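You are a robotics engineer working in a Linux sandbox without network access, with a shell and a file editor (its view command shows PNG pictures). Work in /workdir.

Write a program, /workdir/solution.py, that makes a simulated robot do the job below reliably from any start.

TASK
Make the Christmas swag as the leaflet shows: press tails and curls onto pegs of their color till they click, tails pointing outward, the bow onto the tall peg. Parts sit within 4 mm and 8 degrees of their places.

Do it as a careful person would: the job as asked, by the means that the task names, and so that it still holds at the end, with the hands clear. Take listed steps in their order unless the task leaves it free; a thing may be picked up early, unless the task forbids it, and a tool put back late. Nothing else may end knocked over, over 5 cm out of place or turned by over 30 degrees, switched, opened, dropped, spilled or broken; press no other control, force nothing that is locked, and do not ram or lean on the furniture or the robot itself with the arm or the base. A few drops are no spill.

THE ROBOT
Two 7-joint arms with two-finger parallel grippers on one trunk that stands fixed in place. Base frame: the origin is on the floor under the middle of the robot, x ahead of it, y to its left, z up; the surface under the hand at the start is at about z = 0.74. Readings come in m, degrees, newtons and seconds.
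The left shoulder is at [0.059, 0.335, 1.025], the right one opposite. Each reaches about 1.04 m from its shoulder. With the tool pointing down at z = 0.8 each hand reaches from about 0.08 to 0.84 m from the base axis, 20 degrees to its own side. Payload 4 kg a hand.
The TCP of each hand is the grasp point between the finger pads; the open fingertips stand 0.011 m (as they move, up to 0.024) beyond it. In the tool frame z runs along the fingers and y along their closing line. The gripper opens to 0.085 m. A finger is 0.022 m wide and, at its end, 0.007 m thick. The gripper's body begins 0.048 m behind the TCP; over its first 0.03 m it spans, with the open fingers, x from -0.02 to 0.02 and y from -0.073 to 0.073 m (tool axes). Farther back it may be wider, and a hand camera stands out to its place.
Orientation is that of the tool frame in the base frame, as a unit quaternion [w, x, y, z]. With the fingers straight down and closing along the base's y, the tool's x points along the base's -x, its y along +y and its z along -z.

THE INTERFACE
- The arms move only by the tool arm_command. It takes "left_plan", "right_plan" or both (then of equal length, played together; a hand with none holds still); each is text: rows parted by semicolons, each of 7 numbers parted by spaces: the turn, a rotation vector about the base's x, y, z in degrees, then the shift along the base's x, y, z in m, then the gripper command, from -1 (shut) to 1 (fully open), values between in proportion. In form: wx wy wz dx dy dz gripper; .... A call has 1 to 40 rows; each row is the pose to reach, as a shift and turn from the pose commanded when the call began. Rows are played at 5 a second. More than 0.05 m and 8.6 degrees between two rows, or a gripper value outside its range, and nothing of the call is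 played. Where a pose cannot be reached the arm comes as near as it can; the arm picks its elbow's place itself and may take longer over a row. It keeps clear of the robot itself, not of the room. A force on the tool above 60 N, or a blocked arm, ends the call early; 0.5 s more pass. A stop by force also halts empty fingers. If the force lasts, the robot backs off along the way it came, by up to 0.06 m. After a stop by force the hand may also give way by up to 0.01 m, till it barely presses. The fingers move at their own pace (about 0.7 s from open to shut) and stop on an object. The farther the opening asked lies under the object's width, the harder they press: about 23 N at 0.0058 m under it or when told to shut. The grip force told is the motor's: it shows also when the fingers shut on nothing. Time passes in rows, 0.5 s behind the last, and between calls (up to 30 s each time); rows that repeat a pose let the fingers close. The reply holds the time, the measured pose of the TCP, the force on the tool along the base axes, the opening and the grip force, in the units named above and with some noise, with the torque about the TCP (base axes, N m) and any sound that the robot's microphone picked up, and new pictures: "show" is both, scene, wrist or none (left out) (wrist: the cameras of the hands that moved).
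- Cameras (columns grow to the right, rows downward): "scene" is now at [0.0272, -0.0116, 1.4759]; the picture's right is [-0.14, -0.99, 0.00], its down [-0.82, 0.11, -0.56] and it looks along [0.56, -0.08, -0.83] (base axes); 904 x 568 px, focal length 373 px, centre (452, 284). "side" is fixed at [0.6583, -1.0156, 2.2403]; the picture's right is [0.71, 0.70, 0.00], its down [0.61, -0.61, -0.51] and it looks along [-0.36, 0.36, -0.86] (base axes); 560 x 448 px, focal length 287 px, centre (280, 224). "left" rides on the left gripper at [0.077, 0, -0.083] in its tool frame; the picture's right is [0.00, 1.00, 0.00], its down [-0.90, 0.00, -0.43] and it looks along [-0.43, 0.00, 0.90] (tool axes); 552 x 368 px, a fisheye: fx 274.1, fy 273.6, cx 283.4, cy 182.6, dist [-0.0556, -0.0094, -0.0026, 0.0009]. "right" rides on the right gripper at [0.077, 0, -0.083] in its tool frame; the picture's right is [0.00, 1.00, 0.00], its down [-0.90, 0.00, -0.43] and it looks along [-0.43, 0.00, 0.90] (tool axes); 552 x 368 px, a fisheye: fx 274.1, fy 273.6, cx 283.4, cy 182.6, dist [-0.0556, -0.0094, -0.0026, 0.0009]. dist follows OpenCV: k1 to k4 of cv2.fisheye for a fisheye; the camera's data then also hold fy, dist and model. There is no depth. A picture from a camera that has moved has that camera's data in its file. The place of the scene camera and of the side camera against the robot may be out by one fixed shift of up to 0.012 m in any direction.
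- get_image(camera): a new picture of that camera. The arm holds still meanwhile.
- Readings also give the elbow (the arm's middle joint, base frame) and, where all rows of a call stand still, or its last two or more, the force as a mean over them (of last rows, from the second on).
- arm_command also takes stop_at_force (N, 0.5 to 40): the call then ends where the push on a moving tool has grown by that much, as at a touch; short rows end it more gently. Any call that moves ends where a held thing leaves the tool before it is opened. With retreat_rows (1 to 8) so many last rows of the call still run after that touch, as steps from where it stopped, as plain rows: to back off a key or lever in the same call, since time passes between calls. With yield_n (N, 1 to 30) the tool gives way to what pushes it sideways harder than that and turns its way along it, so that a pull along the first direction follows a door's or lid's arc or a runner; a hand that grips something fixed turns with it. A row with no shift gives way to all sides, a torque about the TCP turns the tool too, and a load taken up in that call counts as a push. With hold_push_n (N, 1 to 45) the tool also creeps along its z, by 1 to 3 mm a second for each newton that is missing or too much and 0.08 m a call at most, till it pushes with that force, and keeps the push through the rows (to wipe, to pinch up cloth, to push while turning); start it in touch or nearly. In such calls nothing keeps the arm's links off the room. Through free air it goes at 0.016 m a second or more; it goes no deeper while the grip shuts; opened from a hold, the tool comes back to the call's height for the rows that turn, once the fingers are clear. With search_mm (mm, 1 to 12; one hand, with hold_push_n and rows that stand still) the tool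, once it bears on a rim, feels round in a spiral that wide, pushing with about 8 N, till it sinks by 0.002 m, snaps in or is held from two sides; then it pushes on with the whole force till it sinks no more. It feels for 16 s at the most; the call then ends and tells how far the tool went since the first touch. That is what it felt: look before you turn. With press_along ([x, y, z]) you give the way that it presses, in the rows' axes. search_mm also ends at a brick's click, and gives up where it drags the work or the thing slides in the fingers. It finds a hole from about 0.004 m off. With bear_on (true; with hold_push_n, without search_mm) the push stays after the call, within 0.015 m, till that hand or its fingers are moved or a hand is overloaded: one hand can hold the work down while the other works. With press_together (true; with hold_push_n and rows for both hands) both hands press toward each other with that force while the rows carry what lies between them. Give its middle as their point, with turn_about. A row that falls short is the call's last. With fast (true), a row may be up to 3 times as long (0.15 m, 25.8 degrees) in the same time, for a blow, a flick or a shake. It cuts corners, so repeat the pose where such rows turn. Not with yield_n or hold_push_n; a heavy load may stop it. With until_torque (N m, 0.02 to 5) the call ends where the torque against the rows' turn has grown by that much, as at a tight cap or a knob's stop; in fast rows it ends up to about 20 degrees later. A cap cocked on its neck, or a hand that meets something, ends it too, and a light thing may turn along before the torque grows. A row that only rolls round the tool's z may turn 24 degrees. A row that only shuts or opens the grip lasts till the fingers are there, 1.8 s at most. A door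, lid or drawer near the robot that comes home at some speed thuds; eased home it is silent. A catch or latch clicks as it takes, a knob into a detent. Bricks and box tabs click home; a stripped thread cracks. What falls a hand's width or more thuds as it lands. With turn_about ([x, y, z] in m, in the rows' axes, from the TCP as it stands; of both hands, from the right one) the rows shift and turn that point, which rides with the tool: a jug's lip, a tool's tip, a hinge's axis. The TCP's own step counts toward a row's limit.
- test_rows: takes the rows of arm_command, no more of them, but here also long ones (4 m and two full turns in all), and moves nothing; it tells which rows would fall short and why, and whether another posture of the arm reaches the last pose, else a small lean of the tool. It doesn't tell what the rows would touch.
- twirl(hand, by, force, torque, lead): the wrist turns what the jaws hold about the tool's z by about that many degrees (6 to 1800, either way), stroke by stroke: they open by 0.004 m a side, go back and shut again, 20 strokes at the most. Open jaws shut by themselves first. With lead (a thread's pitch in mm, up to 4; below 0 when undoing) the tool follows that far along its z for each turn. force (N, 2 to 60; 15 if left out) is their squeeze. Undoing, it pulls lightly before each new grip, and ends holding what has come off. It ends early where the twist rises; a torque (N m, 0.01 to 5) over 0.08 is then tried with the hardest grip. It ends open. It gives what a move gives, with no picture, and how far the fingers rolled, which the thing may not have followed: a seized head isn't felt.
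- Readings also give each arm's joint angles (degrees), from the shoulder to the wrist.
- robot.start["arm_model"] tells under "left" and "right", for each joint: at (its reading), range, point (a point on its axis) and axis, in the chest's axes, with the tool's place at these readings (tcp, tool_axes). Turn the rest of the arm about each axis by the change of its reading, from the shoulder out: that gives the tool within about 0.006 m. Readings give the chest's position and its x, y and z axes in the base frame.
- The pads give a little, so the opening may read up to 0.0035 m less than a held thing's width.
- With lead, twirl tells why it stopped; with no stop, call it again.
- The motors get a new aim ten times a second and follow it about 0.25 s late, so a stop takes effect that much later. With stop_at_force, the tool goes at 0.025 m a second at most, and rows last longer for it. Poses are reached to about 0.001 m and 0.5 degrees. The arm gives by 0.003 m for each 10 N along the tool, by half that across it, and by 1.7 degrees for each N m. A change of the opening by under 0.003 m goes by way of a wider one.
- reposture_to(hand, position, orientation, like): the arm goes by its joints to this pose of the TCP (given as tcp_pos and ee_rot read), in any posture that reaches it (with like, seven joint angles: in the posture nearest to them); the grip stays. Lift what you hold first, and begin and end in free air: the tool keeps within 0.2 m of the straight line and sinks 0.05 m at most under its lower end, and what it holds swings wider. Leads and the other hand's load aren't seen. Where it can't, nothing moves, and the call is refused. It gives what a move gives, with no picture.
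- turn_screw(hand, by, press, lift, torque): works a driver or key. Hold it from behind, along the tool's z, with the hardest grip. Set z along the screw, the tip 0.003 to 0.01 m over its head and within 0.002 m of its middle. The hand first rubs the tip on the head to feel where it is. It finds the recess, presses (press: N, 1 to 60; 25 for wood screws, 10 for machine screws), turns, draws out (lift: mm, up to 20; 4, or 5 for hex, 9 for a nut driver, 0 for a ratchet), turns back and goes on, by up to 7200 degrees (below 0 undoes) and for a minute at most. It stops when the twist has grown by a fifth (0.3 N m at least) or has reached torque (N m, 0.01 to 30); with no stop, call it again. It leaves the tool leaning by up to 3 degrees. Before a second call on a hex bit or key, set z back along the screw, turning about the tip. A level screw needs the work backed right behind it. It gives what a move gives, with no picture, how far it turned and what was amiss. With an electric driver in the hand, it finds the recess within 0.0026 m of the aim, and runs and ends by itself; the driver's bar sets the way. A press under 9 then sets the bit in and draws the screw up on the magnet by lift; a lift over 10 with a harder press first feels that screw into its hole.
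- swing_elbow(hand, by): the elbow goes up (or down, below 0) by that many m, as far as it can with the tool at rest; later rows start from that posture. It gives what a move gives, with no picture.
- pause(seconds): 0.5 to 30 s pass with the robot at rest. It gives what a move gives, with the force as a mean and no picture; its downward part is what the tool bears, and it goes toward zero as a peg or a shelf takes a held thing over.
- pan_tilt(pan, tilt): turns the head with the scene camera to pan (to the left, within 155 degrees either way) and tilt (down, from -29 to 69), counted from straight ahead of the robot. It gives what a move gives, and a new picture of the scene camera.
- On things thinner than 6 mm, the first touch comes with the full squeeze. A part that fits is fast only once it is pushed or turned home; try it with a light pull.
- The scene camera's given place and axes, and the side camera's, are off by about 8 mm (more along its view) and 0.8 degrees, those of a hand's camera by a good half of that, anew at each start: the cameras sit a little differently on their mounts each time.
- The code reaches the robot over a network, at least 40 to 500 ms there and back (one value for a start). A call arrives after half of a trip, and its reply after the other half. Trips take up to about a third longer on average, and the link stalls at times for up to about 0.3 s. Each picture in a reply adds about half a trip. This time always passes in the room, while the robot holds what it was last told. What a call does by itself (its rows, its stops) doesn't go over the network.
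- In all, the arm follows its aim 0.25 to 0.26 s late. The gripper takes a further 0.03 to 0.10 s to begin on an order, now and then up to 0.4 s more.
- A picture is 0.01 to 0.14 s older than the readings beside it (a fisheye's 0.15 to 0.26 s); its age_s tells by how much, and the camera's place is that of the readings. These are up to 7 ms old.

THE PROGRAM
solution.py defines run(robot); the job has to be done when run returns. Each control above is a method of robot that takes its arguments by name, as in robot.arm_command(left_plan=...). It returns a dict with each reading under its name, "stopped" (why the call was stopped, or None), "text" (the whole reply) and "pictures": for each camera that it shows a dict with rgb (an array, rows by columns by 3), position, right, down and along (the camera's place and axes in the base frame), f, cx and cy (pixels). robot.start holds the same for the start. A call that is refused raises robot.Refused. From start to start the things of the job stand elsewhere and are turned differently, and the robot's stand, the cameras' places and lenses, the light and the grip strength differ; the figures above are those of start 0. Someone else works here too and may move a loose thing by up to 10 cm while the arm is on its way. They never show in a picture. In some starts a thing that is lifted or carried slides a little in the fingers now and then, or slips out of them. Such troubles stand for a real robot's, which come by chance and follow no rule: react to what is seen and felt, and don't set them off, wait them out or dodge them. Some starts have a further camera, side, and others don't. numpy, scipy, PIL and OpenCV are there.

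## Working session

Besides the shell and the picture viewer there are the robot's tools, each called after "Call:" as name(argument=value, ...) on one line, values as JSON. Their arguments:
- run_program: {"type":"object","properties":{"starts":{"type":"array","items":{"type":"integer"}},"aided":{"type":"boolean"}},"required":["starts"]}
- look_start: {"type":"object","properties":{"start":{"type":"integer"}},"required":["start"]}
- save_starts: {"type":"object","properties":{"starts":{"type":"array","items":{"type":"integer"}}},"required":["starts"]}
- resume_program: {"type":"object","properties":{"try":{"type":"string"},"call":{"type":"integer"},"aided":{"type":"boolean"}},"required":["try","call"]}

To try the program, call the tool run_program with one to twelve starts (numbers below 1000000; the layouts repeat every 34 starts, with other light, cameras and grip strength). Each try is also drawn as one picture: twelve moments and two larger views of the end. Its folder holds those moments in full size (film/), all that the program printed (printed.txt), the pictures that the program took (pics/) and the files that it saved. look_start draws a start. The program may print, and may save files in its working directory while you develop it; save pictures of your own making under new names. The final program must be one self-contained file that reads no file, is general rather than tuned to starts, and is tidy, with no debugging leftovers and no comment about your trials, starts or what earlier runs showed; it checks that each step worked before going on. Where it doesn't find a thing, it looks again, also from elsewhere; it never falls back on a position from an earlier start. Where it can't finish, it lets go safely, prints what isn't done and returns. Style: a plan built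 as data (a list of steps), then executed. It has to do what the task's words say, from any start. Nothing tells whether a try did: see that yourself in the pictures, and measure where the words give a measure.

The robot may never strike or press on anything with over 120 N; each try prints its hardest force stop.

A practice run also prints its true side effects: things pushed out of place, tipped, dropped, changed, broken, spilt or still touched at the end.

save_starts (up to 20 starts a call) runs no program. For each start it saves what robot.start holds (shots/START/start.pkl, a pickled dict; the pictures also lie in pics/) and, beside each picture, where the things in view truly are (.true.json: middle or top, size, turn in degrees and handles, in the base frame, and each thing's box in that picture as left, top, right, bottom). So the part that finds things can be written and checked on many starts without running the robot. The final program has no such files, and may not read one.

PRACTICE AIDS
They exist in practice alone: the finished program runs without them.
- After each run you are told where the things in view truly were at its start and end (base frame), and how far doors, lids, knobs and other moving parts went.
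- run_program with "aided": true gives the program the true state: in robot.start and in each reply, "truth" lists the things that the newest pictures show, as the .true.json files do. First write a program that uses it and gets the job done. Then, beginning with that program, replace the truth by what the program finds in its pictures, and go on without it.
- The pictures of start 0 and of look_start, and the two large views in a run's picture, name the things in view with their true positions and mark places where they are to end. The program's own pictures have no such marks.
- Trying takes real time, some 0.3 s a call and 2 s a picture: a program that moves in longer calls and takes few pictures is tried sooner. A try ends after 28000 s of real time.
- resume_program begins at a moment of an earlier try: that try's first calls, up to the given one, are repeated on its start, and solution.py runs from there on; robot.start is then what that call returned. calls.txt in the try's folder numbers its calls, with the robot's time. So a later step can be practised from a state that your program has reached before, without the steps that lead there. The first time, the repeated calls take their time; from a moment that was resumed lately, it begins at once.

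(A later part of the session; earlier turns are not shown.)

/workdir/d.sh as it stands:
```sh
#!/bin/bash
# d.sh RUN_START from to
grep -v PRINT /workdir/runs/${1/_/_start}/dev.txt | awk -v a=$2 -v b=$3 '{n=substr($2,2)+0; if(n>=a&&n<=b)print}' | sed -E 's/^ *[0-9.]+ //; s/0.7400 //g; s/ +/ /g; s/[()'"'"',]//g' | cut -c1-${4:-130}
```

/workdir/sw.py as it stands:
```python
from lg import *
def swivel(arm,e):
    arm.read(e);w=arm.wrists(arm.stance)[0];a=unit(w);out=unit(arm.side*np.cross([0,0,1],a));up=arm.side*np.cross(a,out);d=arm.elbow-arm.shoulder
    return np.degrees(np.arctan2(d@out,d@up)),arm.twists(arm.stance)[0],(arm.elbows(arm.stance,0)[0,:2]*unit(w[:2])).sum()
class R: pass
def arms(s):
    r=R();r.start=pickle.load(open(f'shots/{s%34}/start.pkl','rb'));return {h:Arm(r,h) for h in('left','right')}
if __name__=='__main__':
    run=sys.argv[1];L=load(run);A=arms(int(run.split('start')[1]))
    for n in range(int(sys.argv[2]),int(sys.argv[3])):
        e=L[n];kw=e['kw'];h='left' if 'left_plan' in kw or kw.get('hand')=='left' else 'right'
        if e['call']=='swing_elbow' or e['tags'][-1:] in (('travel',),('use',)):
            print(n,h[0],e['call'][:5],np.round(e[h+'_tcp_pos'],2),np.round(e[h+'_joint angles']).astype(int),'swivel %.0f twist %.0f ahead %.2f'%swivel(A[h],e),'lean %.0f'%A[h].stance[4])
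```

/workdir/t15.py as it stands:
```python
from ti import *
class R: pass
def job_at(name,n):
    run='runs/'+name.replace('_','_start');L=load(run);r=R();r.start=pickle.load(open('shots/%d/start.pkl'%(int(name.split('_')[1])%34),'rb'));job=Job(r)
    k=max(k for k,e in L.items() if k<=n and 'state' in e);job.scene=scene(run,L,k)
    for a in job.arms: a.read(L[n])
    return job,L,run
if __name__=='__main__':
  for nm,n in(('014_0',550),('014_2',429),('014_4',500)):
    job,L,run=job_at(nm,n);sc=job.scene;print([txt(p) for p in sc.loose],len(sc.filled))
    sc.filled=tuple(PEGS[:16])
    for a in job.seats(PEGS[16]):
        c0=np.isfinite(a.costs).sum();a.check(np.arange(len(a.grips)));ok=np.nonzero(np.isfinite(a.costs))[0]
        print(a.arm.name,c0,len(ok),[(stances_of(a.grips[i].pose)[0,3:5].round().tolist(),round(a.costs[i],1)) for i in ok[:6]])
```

Call:
run_program(starts=[0,2,30,17,29,9,5,13,21,32,22,11], aided=true)

```text
start 0: the program ran to its end; ended at 250 s after 94 calls; force stops 0; side effects: none; picture: runs/017_start0/film.png
truly, at the start (base frame, m): wire tree frame middle [0.518, -0.076, 0.763], turned -89.0 degrees; dotted ribbon tails middle [0.33, 0.364, 0.757], turned -6.0 degrees; dotted ribbon tails middle [0.332, 0.509, 0.757], turned -93.0 degrees; dotted ribbon tails middle [0.475, 0.369, 0.757], turned -174.0 degrees; dotted ribbon tails middle [0.51, 0.524, 0.757], turned 71.0 degrees; striped ribbon tails middle [0.326, -0.424, 0.757], turned -4.0 degrees; striped ribbon tails middle [0.307, -0.703, 0.757], turned 168.0 degrees; striped ribbon tails middle [0.476, -0.442, 0.757], turned -171.0 degrees; striped ribbon tails middle [0.496, -0.653, 0.757], turned -9.0 degrees; jute curl bundle middle [0.459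, 0.248, 0.779], turned -154.0 degrees; jute curl bundle middle [0.638, 0.279, 0.779], turned -62.0 degrees; jute curl bundle middle [0.576, 0.399, 0.779], turned 96.0 degrees; jute curl bundle middle [0.639, 0.518, 0.779], turned -8.0 degrees; red mesh curl bundle middle [0.595, -0.378, 0.779], turned -108.0 degrees; red mesh curl bundle middle [0.594, -0.53, 0.779], turned -19.0 degrees; red mesh curl bundle middle [0.343, -0.559, 0.779], turned -136.0 degrees
truly, at the end (base frame, m): wire tree frame middle [0.518, -0.076, 0.763], turned -89.0 degrees; dotted ribbon tails middle [0.33, 0.364, 0.757], turned -6.0 degrees; dotted ribbon tails middle [0.332, 0.509, 0.757], turned -93.0 degrees; dotted ribbon tails middle [0.475, 0.369, 0.757], turned -174.0 degrees; dotted ribbon tails middle [0.51, 0.524, 0.757], turned 71.0 degrees; striped ribbon tails middle [0.326, -0.424, 0.757], turned -4.0 degrees; striped ribbon tails middle [0.307, -0.703, 0.757], turned 168.0 degrees; striped ribbon tails middle [0.476, -0.442, 0.757], turned -171.0 degrees; striped ribbon tails middle [0.496, -0.653, 0.757], turned -9.0 degrees; jute curl bundle middle [0.459, 0.248, 0.779], turned -154.0 degrees; jute curl bundle middle [0.638, 0.279, 0.779], turned -62.0 degrees; jute curl bundle middle [0.576, 0.399, 0.779], turned 96.0 degrees; jute curl bundle middle [0.639, 0.518, 0.779], turned -8.0 degrees; red mesh curl bundle middle [0.595, -0.378, 0.779], turned -108.0 degrees; red mesh curl bundle middle [0.594, -0.53, 0.779], turned -19.0 degrees; red mesh curl bundle middle [0.343, -0.559, 0.779], turned -136.0 degrees
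CRASH _up(job, part, t)
  File "solution.py", line 1879, in pick_up
    arm.straight(shift(z=0.04) @ goal)
    ~~~~~~~~~~~~^^^^^^^^^^^^^^^^^^^^^^
  File "solution.py", line 975, in straight
    return self.follow(stances)
           ~~~~~~~~~~~^^^^^^^^^
  File "solution.py", line 2296, in follow
    return _follow(arm, stances, wary)
TypeError: Arm.follow() takes 2 positional arguments but 3 were given

snaps 0 setbacks 0 clock 250.2 real 469 cpu 77

start 2: the program ran to its end; ended at 258 s after 94 calls; force stops 0; side effects: none; picture: runs/017_start2/film.png
truly, at the start (base frame, m): wire tree frame middle [0.419, 0.051, 0.763], turned 76.0 degrees; dotted ribbon tails middle [0.301, 0.51, 0.757], turned 159.0 degrees; dotted ribbon tails middle [0.276, 0.673, 0.757], turned -3.0 degrees; dotted ribbon tails middle [0.566, 0.653, 0.757], turned -93.0 degrees; dotted ribbon tails middle [0.429, 0.677, 0.757], turned -4.0 degrees; striped ribbon tails middle [0.271, -0.331, 0.757], turned -6.0 degrees; striped ribbon tails middle [0.259, -0.498, 0.757], turned -71.0 degrees; striped ribbon tails middle [0.416, -0.353, 0.757], turned 6.0 degrees; striped ribbon tails middle [0.415, -0.507, 0.757], turned 3.0 degrees; jute curl bundle middle [0.626, 0.523, 0.779], turned 122.0 degrees; jute curl bundle middle [0.479, 0.545, 0.779], turned 27.0 degrees; jute curl bundle middle [0.69, 0.429, 0.779], turned -42.0 degrees; jute curl bundle middle [0.801, 0.532, 0.779], turned 7.0 degrees; red mesh curl bundle middle [0.536, -0.313, 0.779], turned -30.0 degrees; red mesh curl bundle middle [0.756, -0.348, 0.779], turned -149.0 degrees; red mesh curl bundle middle [0.556, -0.542, 0.779], turned 75.0 degrees
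truly, at the end (base frame, m): wire tree frame middle [0.419, 0.051, 0.763], turned 76.0 degrees; dotted ribbon tails middle [0.301, 0.51, 0.757], turned 159.0 degrees; dotted ribbon tails middle [0.276, 0.673, 0.757], turned -3.0 degrees; dotted ribbon tails middle [0.566, 0.653, 0.757], turned -93.0 degrees; dotted ribbon tails middle [0.429, 0.677, 0.757], turned -4.0 degrees; striped ribbon tails middle [0.271, -0.331, 0.757], turned -6.0 degrees; striped ribbon tails middle [0.259, -0.498, 0.757], turned -71.0 degrees; striped ribbon tails middle [0.416, -0.353, 0.757], turned 6.0 degrees; striped ribbon tails middle [0.415, -0.507, 0.757], turned 3.0 degrees; jute curl bundle middle [0.626, 0.523, 0.779], turned 122.0 degrees; jute curl bundle middle [0.479, 0.545, 0.779], turned 27.0 degrees; jute curl bundle middle [0.69, 0.429, 0.779], turned -42.0 degrees; jute curl bundle middle [0.801, 0.532, 0.779], turned 7.0 degrees; red mesh curl bundle middle [0.536, -0.313, 0.779], turned -30.0 degrees; red mesh curl bundle middle [0.756, -0.348, 0.779], turned -149.0 degrees; red mesh curl bundle middle [0.556, -0.542, 0.779], turned 75.0 degrees
CRASH _up(job, part, t)
  File "solution.py", line 1879, in pick_up
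    arm.straight(shift(z=0.04) @ goal)
    ~~~~~~~~~~~~^^^^^^^^^^^^^^^^^^^^^^
  File "solution.py", line 975, in straight
    return self.follow(stances)
           ~~~~~~~~~~~^^^^^^^^^
  File "solution.py", line 2296, in follow
    return _follow(arm, stances, wary)
TypeError: Arm.follow() takes 2 positional arguments but 3 were given

snaps 0 setbacks 0 clock 257.5 real 471 cpu 75

start 30: the program ran to its end; ended at 275 s after 96 calls; force stops 0; side effects: none; picture: runs/017_start30/film.png
truly, at the start (base frame, m): wire tree frame middle [0.446, 0.025, 0.763], turned -92.0 degrees; dotted ribbon tails middle [0.239, 0.448, 0.757], turned -5.0 degrees; dotted ribbon tails middle [0.28, 0.645, 0.757], turned 1.0 degrees; dotted ribbon tails middle [0.458, 0.432, 0.757], turned -32.0 degrees; dotted ribbon tails middle [0.435, 0.63, 0.757], turned 0.0 degrees; striped ribbon tails middle [0.258, -0.335, 0.757], turned -3.0 degrees; striped ribbon tails middle [0.255, -0.609, 0.757], turned 91.0 degrees; striped ribbon tails middle [0.408, -0.395, 0.757], turned 0.0 degrees; striped ribbon tails middle [0.447, -0.558, 0.757], turned 166.0 degrees; jute curl bundle middle [0.534, 0.597, 0.779], turned 110.0 degrees; jute curl bundle middle [0.585, 0.485, 0.779], turned 73.0 degrees; jute curl bundle middle [0.784, 0.439, 0.779], turned 179.0 degrees; jute curl bundle middle [0.753, 0.569, 0.779], turned -17.0 degrees; red mesh curl bundle middle [0.366, -0.283, 0.779], turned -62.0 degrees; red mesh curl bundle middle [0.524, -0.295, 0.779], turned -108.0 degrees; red mesh curl bundle middle [0.644, -0.598, 0.779], turned 138.0 degrees
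truly, at the end (base frame, m): wire tree frame middle [0.446, 0.025, 0.763], turned -92.0 degrees; dotted ribbon tails middle [0.239, 0.448, 0.757], turned -5.0 degrees; dotted ribbon tails middle [0.28, 0.645, 0.757], turned 1.0 degrees; dotted ribbon tails middle [0.458, 0.432, 0.757], turned -32.0 degrees; dotted ribbon tails middle [0.435, 0.63, 0.757], turned 0.0 degrees; striped ribbon tails middle [0.258, -0.335, 0.757], turned -3.0 degrees; striped ribbon tails middle [0.255, -0.609, 0.757], turned 91.0 degrees; striped ribbon tails middle [0.408, -0.395, 0.757], turned 0.0 degrees; striped ribbon tails middle [0.447, -0.558, 0.757], turned 166.0 degrees; jute curl bundle middle [0.534, 0.597, 0.779], turned 110.0 degrees; jute curl bundle middle [0.585, 0.485, 0.779], turned 73.0 degrees; jute curl bundle middle [0.784, 0.439, 0.779], turned 179.0 degrees; jute curl bundle middle [0.753, 0.569, 0.779], turned -17.0 degrees; red mesh curl bundle middle [0.366, -0.283, 0.779], turned -62.0 degrees; red mesh curl bundle middle [0.524, -0.295, 0.779], turned -108.0 degrees; red mesh curl bundle middle [0.644, -0.598, 0.779], turned 138.0 degrees
CRASH lution.py", line 1932, in make_room
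    arm.straight(shift(z=0.03) @ place @ grip.pose)
    ~~~~~~~~~~~~^^^^^^^^^^^^^^^^^^^^^^^^^^^^^^^^^^^
  File "solution.py", line 975, in straight
    return self.follow(stances)
           ~~~~~~~~~~~^^^^^^^^^
  File "solution.py", line 2296, in follow
    return _follow(arm, stances, wary)
TypeError: Arm.follow() takes 2 positional arguments but 3 were given

snaps 0 setbacks 0 clock 275.1 real 486 cpu 75

start 17: the program ran to its end; ended at 273 s after 97 calls; force stops 0; side effects: none; picture: runs/017_start17/film.png
truly, at the start (base frame, m): wire tree frame middle [0.45, -0.032, 0.763], turned -89.0 degrees; dotted ribbon tails middle [0.262, 0.332, 0.757], turned -4.0 degrees; dotted ribbon tails middle [0.278, 0.547, 0.757], turned 2.0 degrees; dotted ribbon tails middle [0.418, 0.366, 0.757], turned -1.0 degrees; dotted ribbon tails middle [0.409, 0.527, 0.757], turned 4.0 degrees; striped ribbon tails middle [0.256, -0.461, 0.757], turned 52.0 degrees; striped ribbon tails middle [0.252, -0.662, 0.757], turned 3.0 degrees; striped ribbon tails middle [0.412, -0.504, 0.757], turned 1.0 degrees; striped ribbon tails middle [0.415, -0.66, 0.757], turned -6.0 degrees; jute curl bundle middle [0.708, 0.226, 0.779], turned 3.0 degrees; jute curl bundle middle [0.513, 0.544, 0.779], turned -172.0 degrees; jute curl bundle middle [0.535, 0.281, 0.779], turned -151.0 degrees; jute curl bundle middle [0.614, 0.314, 0.779], turned 177.0 degrees; red mesh curl bundle middle [0.513, -0.445, 0.779], turned -161.0 degrees; red mesh curl bundle middle [0.54, -0.535, 0.779], turned -147.0 degrees; red mesh curl bundle middle [0.598, -0.426, 0.779], turned -52.0 degrees
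truly, at the end (base frame, m): wire tree frame middle [0.45, -0.032, 0.763], turned -89.0 degrees; dotted ribbon tails middle [0.262, 0.332, 0.757], turned -4.0 degrees; dotted ribbon tails middle [0.278, 0.547, 0.757], turned 2.0 degrees; dotted ribbon tails middle [0.418, 0.366, 0.757], turned -1.0 degrees; dotted ribbon tails middle [0.409, 0.527, 0.757], turned 4.0 degrees; striped ribbon tails middle [0.256, -0.461, 0.757], turned 52.0 degrees; striped ribbon tails middle [0.252, -0.662, 0.757], turned 3.0 degrees; striped ribbon tails middle [0.412, -0.504, 0.757], turned 1.0 degrees; striped ribbon tails middle [0.415, -0.66, 0.757], turned -6.0 degrees; jute curl bundle middle [0.708, 0.226, 0.779], turned 3.0 degrees; jute curl bundle middle [0.513, 0.544, 0.779], turned -172.0 degrees; jute curl bundle middle [0.535, 0.281, 0.779], turned -151.0 degrees; jute curl bundle middle [0.614, 0.314, 0.779], turned 177.0 degrees; red mesh curl bundle middle [0.513, -0.445, 0.779], turned -161.0 degrees; red mesh curl bundle middle [0.54, -0.535, 0.779], turned -147.0 degrees; red mesh curl bundle middle [0.598, -0.426, 0.779], turned -52.0 degrees
CRASH lution.py", line 1932, in make_room
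    arm.straight(shift(z=0.03) @ place @ grip.pose)
    ~~~~~~~~~~~~^^^^^^^^^^^^^^^^^^^^^^^^^^^^^^^^^^^
  File "solution.py", line 975, in straight
    return self.follow(stances)
           ~~~~~~~~~~~^^^^^^^^^
  File "solution.py", line 2296, in follow
    return _follow(arm, stances, wary)
TypeError: Arm.follow() takes 2 positional arguments but 3 were given

snaps 0 setbacks 0 clock 272.9 real 468 cpu 72

start 29: the program ran to its end; ended at 287 s after 94 calls; force stops 0; side effects: none; picture: runs/017_start29/film.png
truly, at the start (base frame, m): wire tree frame middle [0.517, -0.067, 0.763], turned -89.0 degrees; dotted ribbon tails middle [0.312, 0.305, 0.757], turned -21.0 degrees; dotted ribbon tails middle [0.333, 0.53, 0.757], turned -64.0 degrees; dotted ribbon tails middle [0.487, 0.383, 0.757], turned 1.0 degrees; dotted ribbon tails middle [0.749, 0.486, 0.757], turned 21.0 degrees; striped ribbon tails middle [0.325, -0.41, 0.757], turned 0.0 degrees; striped ribbon tails middle [0.307, -0.638, 0.757], turned 2.0 degrees; striped ribbon tails middle [0.456, -0.502, 0.757], turned 6.0 degrees; striped ribbon tails middle [0.429, -0.674, 0.757], turned -2.0 degrees; jute curl bundle middle [0.593, 0.391, 0.779], turned 51.0 degrees; jute curl bundle middle [0.777, 0.278, 0.779], turned 1.0 degrees; jute curl bundle middle [0.443, 0.237, 0.779], turned -120.0 degrees; jute curl bundle middle [0.607, 0.292, 0.779], turned -68.0 degrees; red mesh curl bundle middle [0.873, -0.558, 0.779], turned -100.0 degrees; red mesh curl bundle middle [0.717, -0.63, 0.779], turned 35.0 degrees; red mesh curl bundle middle [0.584, -0.553, 0.779], turned 91.0 degrees
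truly, at the end (base frame, m): wire tree frame middle [0.517, -0.067, 0.763], turned -89.0 degrees; dotted ribbon tails middle [0.312, 0.305, 0.757], turned -21.0 degrees; dotted ribbon tails middle [0.333, 0.53, 0.757], turned -64.0 degrees; dotted ribbon tails middle [0.487, 0.383, 0.757], turned 1.0 degrees; dotted ribbon tails middle [0.749, 0.486, 0.757], turned 21.0 degrees; striped ribbon tails middle [0.325, -0.41, 0.757], turned 0.0 degrees; striped ribbon tails middle [0.307, -0.638, 0.757], turned 2.0 degrees; striped ribbon tails middle [0.456, -0.502, 0.757], turned 6.0 degrees; striped ribbon tails middle [0.429, -0.674, 0.757], turned -2.0 degrees; jute curl bundle middle [0.593, 0.391, 0.779], turned 51.0 degrees; jute curl bundle middle [0.777, 0.278, 0.779], turned 1.0 degrees; jute curl bundle middle [0.443, 0.237, 0.779], turned -120.0 degrees; jute curl bundle middle [0.607, 0.292, 0.779], turned -68.0 degrees; red mesh curl bundle middle [0.873, -0.558, 0.779], turned -100.0 degrees; red mesh curl bundle middle [0.717, -0.63, 0.779], turned 35.0 degrees; red mesh curl bundle middle [0.584, -0.553, 0.779], turned 91.0 degrees
CRASH lution.py", line 1932, in make_room
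    arm.straight(shift(z=0.03) @ place @ grip.pose)
    ~~~~~~~~~~~~^^^^^^^^^^^^^^^^^^^^^^^^^^^^^^^^^^^
  File "solution.py", line 975, in straight
    return self.follow(stances)
           ~~~~~~~~~~~^^^^^^^^^
  File "solution.py", line 2296, in follow
    return _follow(arm, stances, wary)
TypeError: Arm.follow() takes 2 positional arguments but 3 were given

snaps 0 setbacks 0 clock 287.0 real 483 cpu 72

start 9: the program ran to its end; ended at 274 s after 96 calls; force stops 0; side effects: none; picture: runs/017_start9/film.png
truly, at the start (base frame, m): wire tree frame middle [0.534, 0.027, 0.763], turned -83.0 degrees; dotted ribbon tails middle [0.32, 0.491, 0.757], turned 92.0 degrees; dotted ribbon tails middle [0.491, 0.385, 0.757], turned -172.0 degrees; dotted ribbon tails middle [0.72, 0.536, 0.757], turned 146.0 degrees; dotted ribbon tails middle [0.488, 0.579, 0.757], turned -23.0 degrees; striped ribbon tails middle [0.261, -0.373, 0.757], turned -42.0 degrees; striped ribbon tails middle [0.313, -0.622, 0.757], turned -90.0 degrees; striped ribbon tails middle [0.51, -0.368, 0.757], turned 47.0 degrees; striped ribbon tails middle [0.459, -0.569, 0.757], turned -3.0 degrees; jute curl bundle middle [0.79, 0.391, 0.779], turned 155.0 degrees; jute curl bundle middle [0.307, 0.351, 0.779], turned -105.0 degrees; jute curl bundle middle [0.777, 0.298, 0.779], turned 11.0 degrees; jute curl bundle middle [0.661, 0.362, 0.779], turned 106.0 degrees; red mesh curl bundle middle [0.657, -0.298, 0.779], turned 90.0 degrees; red mesh curl bundle middle [0.58, -0.543, 0.779], turned -145.0 degrees; red mesh curl bundle middle [0.664, -0.653, 0.779], turned -159.0 degrees
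truly, at the end (base frame, m): wire tree frame middle [0.534, 0.027, 0.763], turned -83.0 degrees; dotted ribbon tails middle [0.32, 0.491, 0.757], turned 92.0 degrees; dotted ribbon tails middle [0.491, 0.385, 0.757], turned -172.0 degrees; dotted ribbon tails middle [0.72, 0.536, 0.757], turned 146.0 degrees; dotted ribbon tails middle [0.488, 0.579, 0.757], turned -23.0 degrees; striped ribbon tails middle [0.261, -0.373, 0.757], turned -42.0 degrees; striped ribbon tails middle [0.313, -0.622, 0.757], turned -90.0 degrees; striped ribbon tails middle [0.51, -0.368, 0.757], turned 47.0 degrees; striped ribbon tails middle [0.459, -0.569, 0.757], turned -3.0 degrees; jute curl bundle middle [0.79, 0.391, 0.779], turned 155.0 degrees; jute curl bundle middle [0.307, 0.351, 0.779], turned -105.0 degrees; jute curl bundle middle [0.777, 0.298, 0.779], turned 11.0 degrees; jute curl bundle middle [0.661, 0.362, 0.779], turned 106.0 degrees; red mesh curl bundle middle [0.657, -0.298, 0.779], turned 90.0 degrees; red mesh curl bundle middle [0.58, -0.543, 0.779], turned -145.0 degrees; red mesh curl bundle middle [0.664, -0.653, 0.779], turned -159.0 degrees
CRASH _up(job, part, t)
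  File "solution.py", line 1879, in pick_up
    arm.straight(shift(z=0.04) @ goal)
    ~~~~~~~~~~~~^^^^^^^^^^^^^^^^^^^^^^
  File "solution.py", line 975, in straight
    return self.follow(stances)
           ~~~~~~~~~~~^^^^^^^^^
  File "solution.py", line 2296, in follow
    return _follow(arm, stances, wary)
TypeError: Arm.follow() takes 2 positional arguments but 3 were given

snaps 0 setbacks 0 clock 274.4 real 485 cpu 78

start 5: the program ran to its end; ended at 252 s after 96 calls; force stops 0; side effects: none; picture: runs/017_start5/film.png
truly, at the start (base frame, m): wire tree frame middle [0.414, -0.117, 0.763], turned 106.0 degrees; dotted ribbon tails middle [0.242, 0.273, 0.757], turned -59.0 degrees; dotted ribbon tails middle [0.263, 0.535, 0.757], turned 30.0 degrees; dotted ribbon tails middle [0.4, 0.311, 0.757], turned 5.0 degrees; dotted ribbon tails middle [0.408, 0.525, 0.757], turned 0.0 degrees; striped ribbon tails middle [0.273, -0.484, 0.757], turned -1.0 degrees; striped ribbon tails middle [0.239, -0.648, 0.757], turned 9.0 degrees; striped ribbon tails middle [0.396, -0.483, 0.757], turned 0.0 degrees; striped ribbon tails middle [0.378, -0.664, 0.757], turned 172.0 degrees; jute curl bundle middle [0.541, 0.357, 0.779], turned 56.0 degrees; jute curl bundle middle [0.656, 0.305, 0.779], turned -176.0 degrees; jute curl bundle middle [0.565, 0.262, 0.779], turned 15.0 degrees; jute curl bundle middle [0.515, 0.56, 0.779], turned 166.0 degrees; red mesh curl bundle middle [0.496, -0.685, 0.779], turned 71.0 degrees; red mesh curl bundle middle [0.535, -0.476, 0.779], turned -109.0 degrees; red mesh curl bundle middle [0.625, -0.495, 0.779], turned 176.0 degrees
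truly, at the end (base frame, m): wire tree frame middle [0.414, -0.117, 0.763], turned 106.0 degrees; dotted ribbon tails middle [0.242, 0.273, 0.757], turned -59.0 degrees; dotted ribbon tails middle [0.263, 0.535, 0.757], turned 30.0 degrees; dotted ribbon tails middle [0.4, 0.311, 0.757], turned 5.0 degrees; dotted ribbon tails middle [0.408, 0.525, 0.757], turned 0.0 degrees; striped ribbon tails middle [0.273, -0.484, 0.757], turned -1.0 degrees; striped ribbon tails middle [0.239, -0.648, 0.757], turned 9.0 degrees; striped ribbon tails middle [0.396, -0.483, 0.757], turned 0.0 degrees; striped ribbon tails middle [0.378, -0.664, 0.757], turned 172.0 degrees; jute curl bundle middle [0.541, 0.357, 0.779], turned 56.0 degrees; jute curl bundle middle [0.656, 0.305, 0.779], turned -176.0 degrees; jute curl bundle middle [0.565, 0.262, 0.779], turned 15.0 degrees; jute curl bundle middle [0.515, 0.56, 0.779], turned 166.0 degrees; red mesh curl bundle middle [0.496, -0.685, 0.779], turned 71.0 degrees; red mesh curl bundle middle [0.535, -0.476, 0.779], turned -109.0 degrees; red mesh curl bundle middle [0.625, -0.495, 0.779], turned 176.0 degrees
CRASH _up(job, part, t)
  File "solution.py", line 1879, in pick_up
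    arm.straight(shift(z=0.04) @ goal)
    ~~~~~~~~~~~~^^^^^^^^^^^^^^^^^^^^^^
  File "solution.py", line 975, in straight
    return self.follow(stances)
           ~~~~~~~~~~~^^^^^^^^^
  File "solution.py", line 2296, in follow
    return _follow(arm, stances, wary)
TypeError: Arm.follow() takes 2 positional arguments but 3 were given

snaps 0 setbacks 0 clock 251.8 real 469 cpu 74

start 13: the program ran to its end; ended at 265 s after 89 calls; force stops 0; side effects: none; picture: runs/017_start13/film.png
truly, at the start (base frame, m): wire tree frame middle [0.412, -0.022, 0.763], turned -84.0 degrees; dotted ribbon tails middle [0.257, 0.346, 0.757], turned -148.0 degrees; dotted ribbon tails middle [0.313, 0.531, 0.757], turned -18.0 degrees; dotted ribbon tails middle [0.439, 0.332, 0.757], turned -7.0 degrees; dotted ribbon tails middle [0.478, 0.564, 0.757], turned 72.0 degrees; striped ribbon tails middle [0.286, -0.394, 0.757], turned 18.0 degrees; striped ribbon tails middle [0.261, -0.676, 0.757], turned 1.0 degrees; striped ribbon tails middle [0.455, -0.479, 0.757], turned 85.0 degrees; striped ribbon tails middle [0.407, -0.66, 0.757], turned 3.0 degrees; jute curl bundle middle [0.823, 0.356, 0.779], turned -39.0 degrees; jute curl bundle middle [0.574, 0.44, 0.779], turned 112.0 degrees; jute curl bundle middle [0.592, 0.31, 0.779], turned 3.0 degrees; jute curl bundle middle [0.653, 0.568, 0.779], turned 86.0 degrees; red mesh curl bundle middle [0.517, -0.334, 0.779], turned -165.0 degrees; red mesh curl bundle middle [0.603, -0.549, 0.779], turned 44.0 degrees; red mesh curl bundle middle [0.591, -0.701, 0.779], turned -120.0 degrees
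truly, at the end (base frame, m): wire tree frame middle [0.412, -0.022, 0.763], turned -84.0 degrees; dotted ribbon tails middle [0.257, 0.346, 0.757], turned -148.0 degrees; dotted ribbon tails middle [0.313, 0.531, 0.757], turned -18.0 degrees; dotted ribbon tails middle [0.439, 0.332, 0.757], turned -7.0 degrees; dotted ribbon tails middle [0.478, 0.564, 0.757], turned 72.0 degrees; striped ribbon tails middle [0.286, -0.394, 0.757], turned 18.0 degrees; striped ribbon tails middle [0.261, -0.676, 0.757], turned 1.0 degrees; striped ribbon tails middle [0.455, -0.479, 0.757], turned 85.0 degrees; striped ribbon tails middle [0.407, -0.66, 0.757], turned 3.0 degrees; jute curl bundle middle [0.823, 0.356, 0.779], turned -39.0 degrees; jute curl bundle middle [0.574, 0.44, 0.779], turned 112.0 degrees; jute curl bundle middle [0.592, 0.31, 0.779], turned 3.0 degrees; jute curl bundle middle [0.653, 0.568, 0.779], turned 86.0 degrees; red mesh curl bundle middle [0.517, -0.334, 0.779], turned -165.0 degrees; red mesh curl bundle middle [0.603, -0.549, 0.779], turned 44.0 degrees; red mesh curl bundle middle [0.591, -0.701, 0.779], turned -120.0 degrees
CRASH _up(job, part, t)
  File "solution.py", line 1879, in pick_up
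    arm.straight(shift(z=0.04) @ goal)
    ~~~~~~~~~~~~^^^^^^^^^^^^^^^^^^^^^^
  File "solution.py", line 975, in straight
    return self.follow(stances)
           ~~~~~~~~~~~^^^^^^^^^
  File "solution.py", line 2296, in follow
    return _follow(arm, stances, wary)
TypeError: Arm.follow() takes 2 positional arguments but 3 were given

snaps 0 setbacks 0 clock 265.1 real 461 cpu 72

start 21: the program ran to its end; ended at 412 s after 155 calls; force stops 0; side effects: none; picture: runs/017_start21/film.png
truly, at the start (base frame, m): wire tree frame middle [0.533, 0.149, 0.763], turned -92.0 degrees; dotted ribbon tails middle [0.481, 0.486, 0.757], turned 98.0 degrees; dotted ribbon tails middle [0.38, 0.686, 0.757], turned 69.0 degrees; dotted ribbon tails middle [0.751, 0.672, 0.757], turned 9.0 degrees; dotted ribbon tails middle [0.563, 0.657, 0.757], turned -174.0 degrees; striped ribbon tails middle [0.362, -0.349, 0.757], turned 0.0 degrees; striped ribbon tails middle [0.339, -0.508, 0.757], turned 55.0 degrees; striped ribbon tails middle [0.548, -0.309, 0.757], turned -1.0 degrees; striped ribbon tails middle [0.489, -0.515, 0.757], turned -2.0 degrees; jute curl bundle middle [0.289, 0.392, 0.779], turned -125.0 degrees; jute curl bundle middle [0.613, 0.537, 0.779], turned -120.0 degrees; jute curl bundle middle [0.708, 0.496, 0.779], turned -156.0 degrees; jute curl bundle middle [0.919, 0.423, 0.779], turned -127.0 degrees; red mesh curl bundle middle [0.419, -0.179, 0.779], turned 89.0 degrees; red mesh curl bundle middle [0.725, -0.54, 0.779], turned -21.0 degrees; red mesh curl bundle middle [0.613, -0.543, 0.779], turned 25.0 degrees
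truly, at the end (base frame, m): wire tree frame middle [0.533, 0.149, 0.763], turned -92.0 degrees; dotted ribbon tails middle [0.481, 0.486, 0.757], turned 98.0 degrees; dotted ribbon tails middle [0.38, 0.686, 0.757], turned 69.0 degrees; dotted ribbon tails middle [0.751, 0.672, 0.757], turned 9.0 degrees; dotted ribbon tails middle [0.563, 0.657, 0.757], turned -174.0 degrees; striped ribbon tails middle [0.362, -0.349, 0.757], turned 0.0 degrees; striped ribbon tails middle [0.339, -0.508, 0.757], turned 55.0 degrees; striped ribbon tails middle [0.548, -0.309, 0.757], turned -1.0 degrees; striped ribbon tails middle [0.489, -0.515, 0.757], turned -2.0 degrees; jute curl bundle middle [0.289, 0.392, 0.779], turned -125.0 degrees; jute curl bundle middle [0.613, 0.537, 0.779], turned -120.0 degrees; jute curl bundle middle [0.708, 0.496, 0.779], turned -156.0 degrees; jute curl bundle middle [0.919, 0.423, 0.779], turned -127.0 degrees; red mesh curl bundle middle [0.419, -0.179, 0.779], turned 89.0 degrees; red mesh curl bundle middle [0.725, -0.54, 0.779], turned -21.0 degrees; red mesh curl bundle middle [0.613, -0.543, 0.779], turned 25.0 degrees
CRASH _up(job, part, t)
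  File "solution.py", line 1879, in pick_up
    arm.straight(shift(z=0.04) @ goal)
    ~~~~~~~~~~~~^^^^^^^^^^^^^^^^^^^^^^
  File "solution.py", line 975, in straight
    return self.follow(stances)
           ~~~~~~~~~~~^^^^^^^^^
  File "solution.py", line 2296, in follow
    return _follow(arm, stances, wary)
TypeError: Arm.follow() takes 2 positional arguments but 3 were given

snaps 0 setbacks 0 clock 411.7 real 679 cpu 138

start 32: the program ran to its end; ended at 258 s after 95 calls; force stops 0; side effects: none; picture: runs/017_start32/film.png
truly, at the start (base frame, m): wire tree frame middle [0.48, 0.046, 0.763], turned -83.0 degrees; dotted ribbon tails middle [0.382, 0.438, 0.757], turned -6.0 degrees; dotted ribbon tails middle [0.349, 0.602, 0.757], turned -91.0 degrees; dotted ribbon tails middle [0.521, 0.419, 0.757], turned 4.0 degrees; dotted ribbon tails middle [0.572, 0.584, 0.757], turned 137.0 degrees; striped ribbon tails middle [0.349, -0.421, 0.757], turned -66.0 degrees; striped ribbon tails middle [0.329, -0.601, 0.757], turned 62.0 degrees; striped ribbon tails middle [0.511, -0.439, 0.757], turned -2.0 degrees; striped ribbon tails middle [0.524, -0.618, 0.757], turned 108.0 degrees; jute curl bundle middle [0.72, 0.55, 0.779], turned 12.0 degrees; jute curl bundle middle [0.697, 0.451, 0.779], turned -114.0 degrees; jute curl bundle middle [0.633, 0.366, 0.779], turned -113.0 degrees; jute curl bundle middle [0.798, 0.326, 0.779], turned 152.0 degrees; red mesh curl bundle middle [0.51, -0.274, 0.779], turned 149.0 degrees; red mesh curl bundle middle [0.615, -0.363, 0.779], turned -161.0 degrees; red mesh curl bundle middle [0.874, -0.491, 0.779], turned 82.0 degrees
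truly, at the end (base frame, m): wire tree frame middle [0.48, 0.046, 0.763], turned -83.0 degrees; dotted ribbon tails middle [0.382, 0.438, 0.757], turned -6.0 degrees; dotted ribbon tails middle [0.349, 0.602, 0.757], turned -91.0 degrees; dotted ribbon tails middle [0.521, 0.419, 0.757], turned 4.0 degrees; dotted ribbon tails middle [0.572, 0.584, 0.757], turned 137.0 degrees; striped ribbon tails middle [0.349, -0.421, 0.757], turned -66.0 degrees; striped ribbon tails middle [0.329, -0.601, 0.757], turned 62.0 degrees; striped ribbon tails middle [0.511, -0.439, 0.757], turned -2.0 degrees; striped ribbon tails middle [0.524, -0.618, 0.757], turned 108.0 degrees; jute curl bundle middle [0.72, 0.55, 0.779], turned 12.0 degrees; jute curl bundle middle [0.697, 0.451, 0.779], turned -114.0 degrees; jute curl bundle middle [0.633, 0.366, 0.779], turned -113.0 degrees; jute curl bundle middle [0.798, 0.326, 0.779], turned 152.0 degrees; red mesh curl bundle middle [0.51, -0.274, 0.779], turned 149.0 degrees; red mesh curl bundle middle [0.615, -0.363, 0.779], turned -161.0 degrees; red mesh curl bundle middle [0.874, -0.491, 0.779], turned 82.0 degrees
CRASH _up(job, part, t)
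  File "solution.py", line 1879, in pick_up
    arm.straight(shift(z=0.04) @ goal)
    ~~~~~~~~~~~~^^^^^^^^^^^^^^^^^^^^^^
  File "solution.py", line 975, in straight
    return self.follow(stances)
           ~~~~~~~~~~~^^^^^^^^^
  File "solution.py", line 2296, in follow
    return _follow(arm, stances, wary)
TypeError: Arm.follow() takes 2 positional arguments but 3 were given

snaps 0 setbacks 0 clock 257.5 real 491 cpu 77

start 22: the program ran to its end; ended at 276 s after 103 calls; force stops 0; side effects: none; picture: runs/017_start22/film.png
truly, at the start (base frame, m): wire tree frame middle [0.434, 0.099, 0.763], turned 95.0 degrees; dotted ribbon tails middle [0.324, 0.555, 0.757], turned -2.0 degrees; dotted ribbon tails middle [0.305, 0.732, 0.757], turned -37.0 degrees; dotted ribbon tails middle [0.453, 0.48, 0.757], turned -1.0 degrees; dotted ribbon tails middle [0.467, 0.653, 0.757], turned -2.0 degrees; striped ribbon tails middle [0.294, -0.309, 0.757], turned -68.0 degrees; striped ribbon tails middle [0.333, -0.487, 0.757], turned 5.0 degrees; striped ribbon tails middle [0.483, -0.351, 0.757], turned 6.0 degrees; striped ribbon tails middle [0.468, -0.528, 0.757], turned 0.0 degrees; jute curl bundle middle [0.57, 0.683, 0.779], turned -172.0 degrees; jute curl bundle middle [0.654, 0.711, 0.779], turned -74.0 degrees; jute curl bundle middle [0.762, 0.517, 0.779], turned 85.0 degrees; jute curl bundle middle [0.58, 0.596, 0.779], turned 73.0 degrees; red mesh curl bundle middle [0.717, -0.363, 0.779], turned -169.0 degrees; red mesh curl bundle middle [0.424, -0.221, 0.779], turned 7.0 degrees; red mesh curl bundle middle [0.677, -0.25, 0.779], turned -7.0 degrees
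truly, at the end (base frame, m): wire tree frame middle [0.434, 0.099, 0.763], turned 95.0 degrees; dotted ribbon tails middle [0.324, 0.555, 0.757], turned -2.0 degrees; dotted ribbon tails middle [0.453, 0.48, 0.757], turned -1.0 degrees; dotted ribbon tails middle [0.467, 0.653, 0.757], turned -2.0 degrees; striped ribbon tails middle [0.294, -0.309, 0.757], turned -68.0 degrees; striped ribbon tails middle [0.333, -0.487, 0.757], turned 5.0 degrees; striped ribbon tails middle [0.483, -0.351, 0.757], turned 6.0 degrees; striped ribbon tails middle [0.468, -0.528, 0.757], turned 0.0 degrees; jute curl bundle middle [0.57, 0.683, 0.779], turned -172.0 degrees; jute curl bundle middle [0.654, 0.711, 0.779], turned -74.0 degrees; jute curl bundle middle [0.762, 0.517, 0.779], turned 85.0 degrees; jute curl bundle middle [0.58, 0.596, 0.779], turned 73.0 degrees; red mesh curl bundle middle [0.717, -0.363, 0.779], turned -169.0 degrees; red mesh curl bundle middle [0.424, -0.221, 0.779], turned 7.0 degrees; red mesh curl bundle middle [0.677, -0.25, 0.779], turned -7.0 degrees; red mesh curl bundle middle [0.518, -0.216, 0.779], turned -155.0 degrees
CRASH lution.py", line 1932, in make_room
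    arm.straight(shift(z=0.03) @ place @ grip.pose)
    ~~~~~~~~~~~~^^^^^^^^^^^^^^^^^^^^^^^^^^^^^^^^^^^
  File "solution.py", line 975, in straight
    return self.follow(stances)
           ~~~~~~~~~~~^^^^^^^^^
  File "solution.py", line 2296, in follow
    return _follow(arm, stances, wary)
TypeError: Arm.follow() takes 2 positional arguments but 3 were given

snaps 0 setbacks 0 clock 276.3 real 510 cpu 73

start 11: the program ran to its end; ended at 251 s after 95 calls; force stops 0; side effects: none; picture: runs/017_start11/film.png
truly, at the start (base frame, m): wire tree frame middle [0.448, -0.069, 0.763], turned -89.0 degrees; dotted ribbon tails middle [0.322, 0.355, 0.757], turned 6.0 degrees; dotted ribbon tails middle [0.272, 0.523, 0.757], turned -111.0 degrees; dotted ribbon tails middle [0.545, 0.292, 0.757], turned 8.0 degrees; dotted ribbon tails middle [0.53, 0.556, 0.757], turned -20.0 degrees; striped ribbon tails middle [0.31, -0.429, 0.757], turned -104.0 degrees; striped ribbon tails middle [0.328, -0.607, 0.757], turned 9.0 degrees; striped ribbon tails middle [0.461, -0.505, 0.757], turned -4.0 degrees; striped ribbon tails middle [0.504, -0.665, 0.757], turned 4.0 degrees; jute curl bundle middle [0.58, 0.421, 0.779], turned 67.0 degrees; jute curl bundle middle [0.407, 0.24, 0.779], turned 97.0 degrees; jute curl bundle middle [0.688, 0.382, 0.779], turned -132.0 degrees; jute curl bundle middle [0.78, 0.441, 0.779], turned 43.0 degrees; red mesh curl bundle middle [0.581, -0.424, 0.779], turned 172.0 degrees; red mesh curl bundle middle [0.613, -0.572, 0.779], turned -3.0 degrees; red mesh curl bundle middle [0.491, -0.379, 0.779], turned -73.0 degrees
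truly, at the end (base frame, m): wire tree frame middle [0.448, -0.069, 0.763], turned -89.0 degrees; dotted ribbon tails middle [0.322, 0.355, 0.757], turned 6.0 degrees; dotted ribbon tails middle [0.272, 0.523, 0.757], turned -111.0 degrees; dotted ribbon tails middle [0.545, 0.292, 0.757], turned 8.0 degrees; dotted ribbon tails middle [0.53, 0.556, 0.757], turned -20.0 degrees; striped ribbon tails middle [0.31, -0.429, 0.757], turned -104.0 degrees; striped ribbon tails middle [0.328, -0.607, 0.757], turned 9.0 degrees; striped ribbon tails middle [0.461, -0.505, 0.757], turned -4.0 degrees; striped ribbon tails middle [0.504, -0.665, 0.757], turned 4.0 degrees; jute curl bundle middle [0.58, 0.421, 0.779], turned 67.0 degrees; jute curl bundle middle [0.407, 0.24, 0.779], turned 97.0 degrees; jute curl bundle middle [0.688, 0.382, 0.779], turned -132.0 degrees; jute curl bundle middle [0.78, 0.441, 0.779], turned 43.0 degrees; red mesh curl bundle middle [0.581, -0.424, 0.779], turned 172.0 degrees; red mesh curl bundle middle [0.613, -0.572, 0.779], turned -3.0 degrees; red mesh curl bundle middle [0.491, -0.379, 0.779], turned -73.0 degrees
CRASH _up(job, part, t)
  File "solution.py", line 1879, in pick_up
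    arm.straight(shift(z=0.04) @ goal)
    ~~~~~~~~~~~~^^^^^^^^^^^^^^^^^^^^^^
  File "solution.py", line 975, in straight
    return self.follow(stances)
           ~~~~~~~~~~~^^^^^^^^^
  File "solution.py", line 2296, in follow
    return _follow(arm, stances, wary)
TypeError: Arm.follow() takes 2 positional arguments but 3 were given

snaps 0 setbacks 0 clock 251.4 real 481 cpu 74
```

```bash
cd /workdir; cat fake.py | head -80; cat t21.py; ./d.sh 017_21 60 160 150
```

```text
# kinematic dry run of the set-up moves, to catch slips of the pen
from lg import *
from sw import R
r=R();r.start=pickle.load(open('shots/1/start.pkl','rb'));job=Job(r)
run='runs/012_start1';L=load(run);v,sc,h=view_of(run,L,77);job.scene=sc
for arm in job.arms:
    arm.stance=arm.park.copy();print(arm.strain(arm.park,0.65),arm.twists(arm.park))
    for pt in grid([0.31,0.53,0.75],[0.55*arm.side,0.3*arm.side,0,-0.1*arm.side],[TABLE_Z]):
        arm.stance=arm.park.copy()
        g=find_viewpoint(arm,pt,0.12,sc.terrain(),job.twisted(arm,pt,180),height=0.34);n=len(find_route(arm,g,sc.terrain()));arm.stance=g
        print(pt[:2],g.round(2),arm.twists(g).round(),n,len(find_route(arm,arm.park,sc.terrain())))
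v,sc,h=view_of(run,L,87);h.learn(view_of(run,L,84)[0]);print(h.follow(v),h.score);job.left.hold=h;job.scene=sc;print(job.check_frame(job.left,v,PEGS[0]))
h.name='red curl';h.learn(v);print(h.follow(v),h.score)
# rescue planning on logged states
from t15 import *
print(len(TAIL.rescues),len(CURL.rescues),len(TAIL_BULK),laid(TAIL,TAIL.rests[1])[2,3],laid(TAIL,TAIL.rests[0])[2,3])
for a in sys.argv[1:]:
    nm,n=a.split(':');n=int(n);job,L,run=job_at(nm,n+8);sc=job.scene
    line=[l for l in open(run+'/dev.txt') if ' #%d '%n in l and 'choose' in l][0];xy=np.array(re.search(r'\(([-\d.]+) ([-\d.]+)',line).groups(),float)
    k=n+1
    while 'state' not in L[k]: k+=1
    sc.loose=[Part(*p) for p in L[k]['state']['loose']];part=min(sc.loose,key=lambda p:np.hypot(*(p.pose[:2,3]-xy)));part.pose[:2,3]=xy
    t0=time.time();tr,_=job.choose(part,sc.free_pegs()[0]);t1=time.time();ter=sc.terrain(part)
    out=[]
    for arm in job.arms:
        A=Access(arm,part.kind.grips+part.kind.rescues,part.pose,ter,True).check(daring=True)
        for i in np.argsort(A.costs)[:2]:
            g=A.grips[i]
            if np.isfinite(A.costs[i]): out.append((A.costs[i],'%s c%.1f r%.0f w%.0f+%.0f %s %s'%(arm.name[0],A.costs[i],1000*ter.room(A.hands[[i]],hand_bulk(A.widths[i]))[0],g.width*1000,g.spread*1000,np.round(1000*g.pose[:3,3]).astype(int),np.round(stances_of(g.pose)[0,3:]).astype(int))))
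    print(a,txt(part),'regular %.1f (%.0fs)'%(tr.cost,t1-t0),'|',*[o[1]+';' for o in sorted(out)[:2]])
#125 identify [jut] [ 0.879 -0.422] bow0.8735 -0.4156 y-0.1 t0 s0.75 red0.9147 -0.5125 0.7660 y144.1 t90 s0.58
#134 identify [jut] [ 0.834 -0.362] bow0.8735 -0.4156 y-0.1 t0 s0.75
#149 stock 18 short {jute curl: 1}
#149 STEP make room between the frame and the leaflet
#149 room 0.0 0.5327 0.1352 y-92.2 t0
#149 STEP press a dotted tail onto the green peg at -0.170 +0.123
#154 choose l dot0.3649 0.6457 y69.0 t0 s0.93 c0.2 tw [204. 171.] ln -0.0 -0.0 
#155 CRASH Traceback most recent call last:
```

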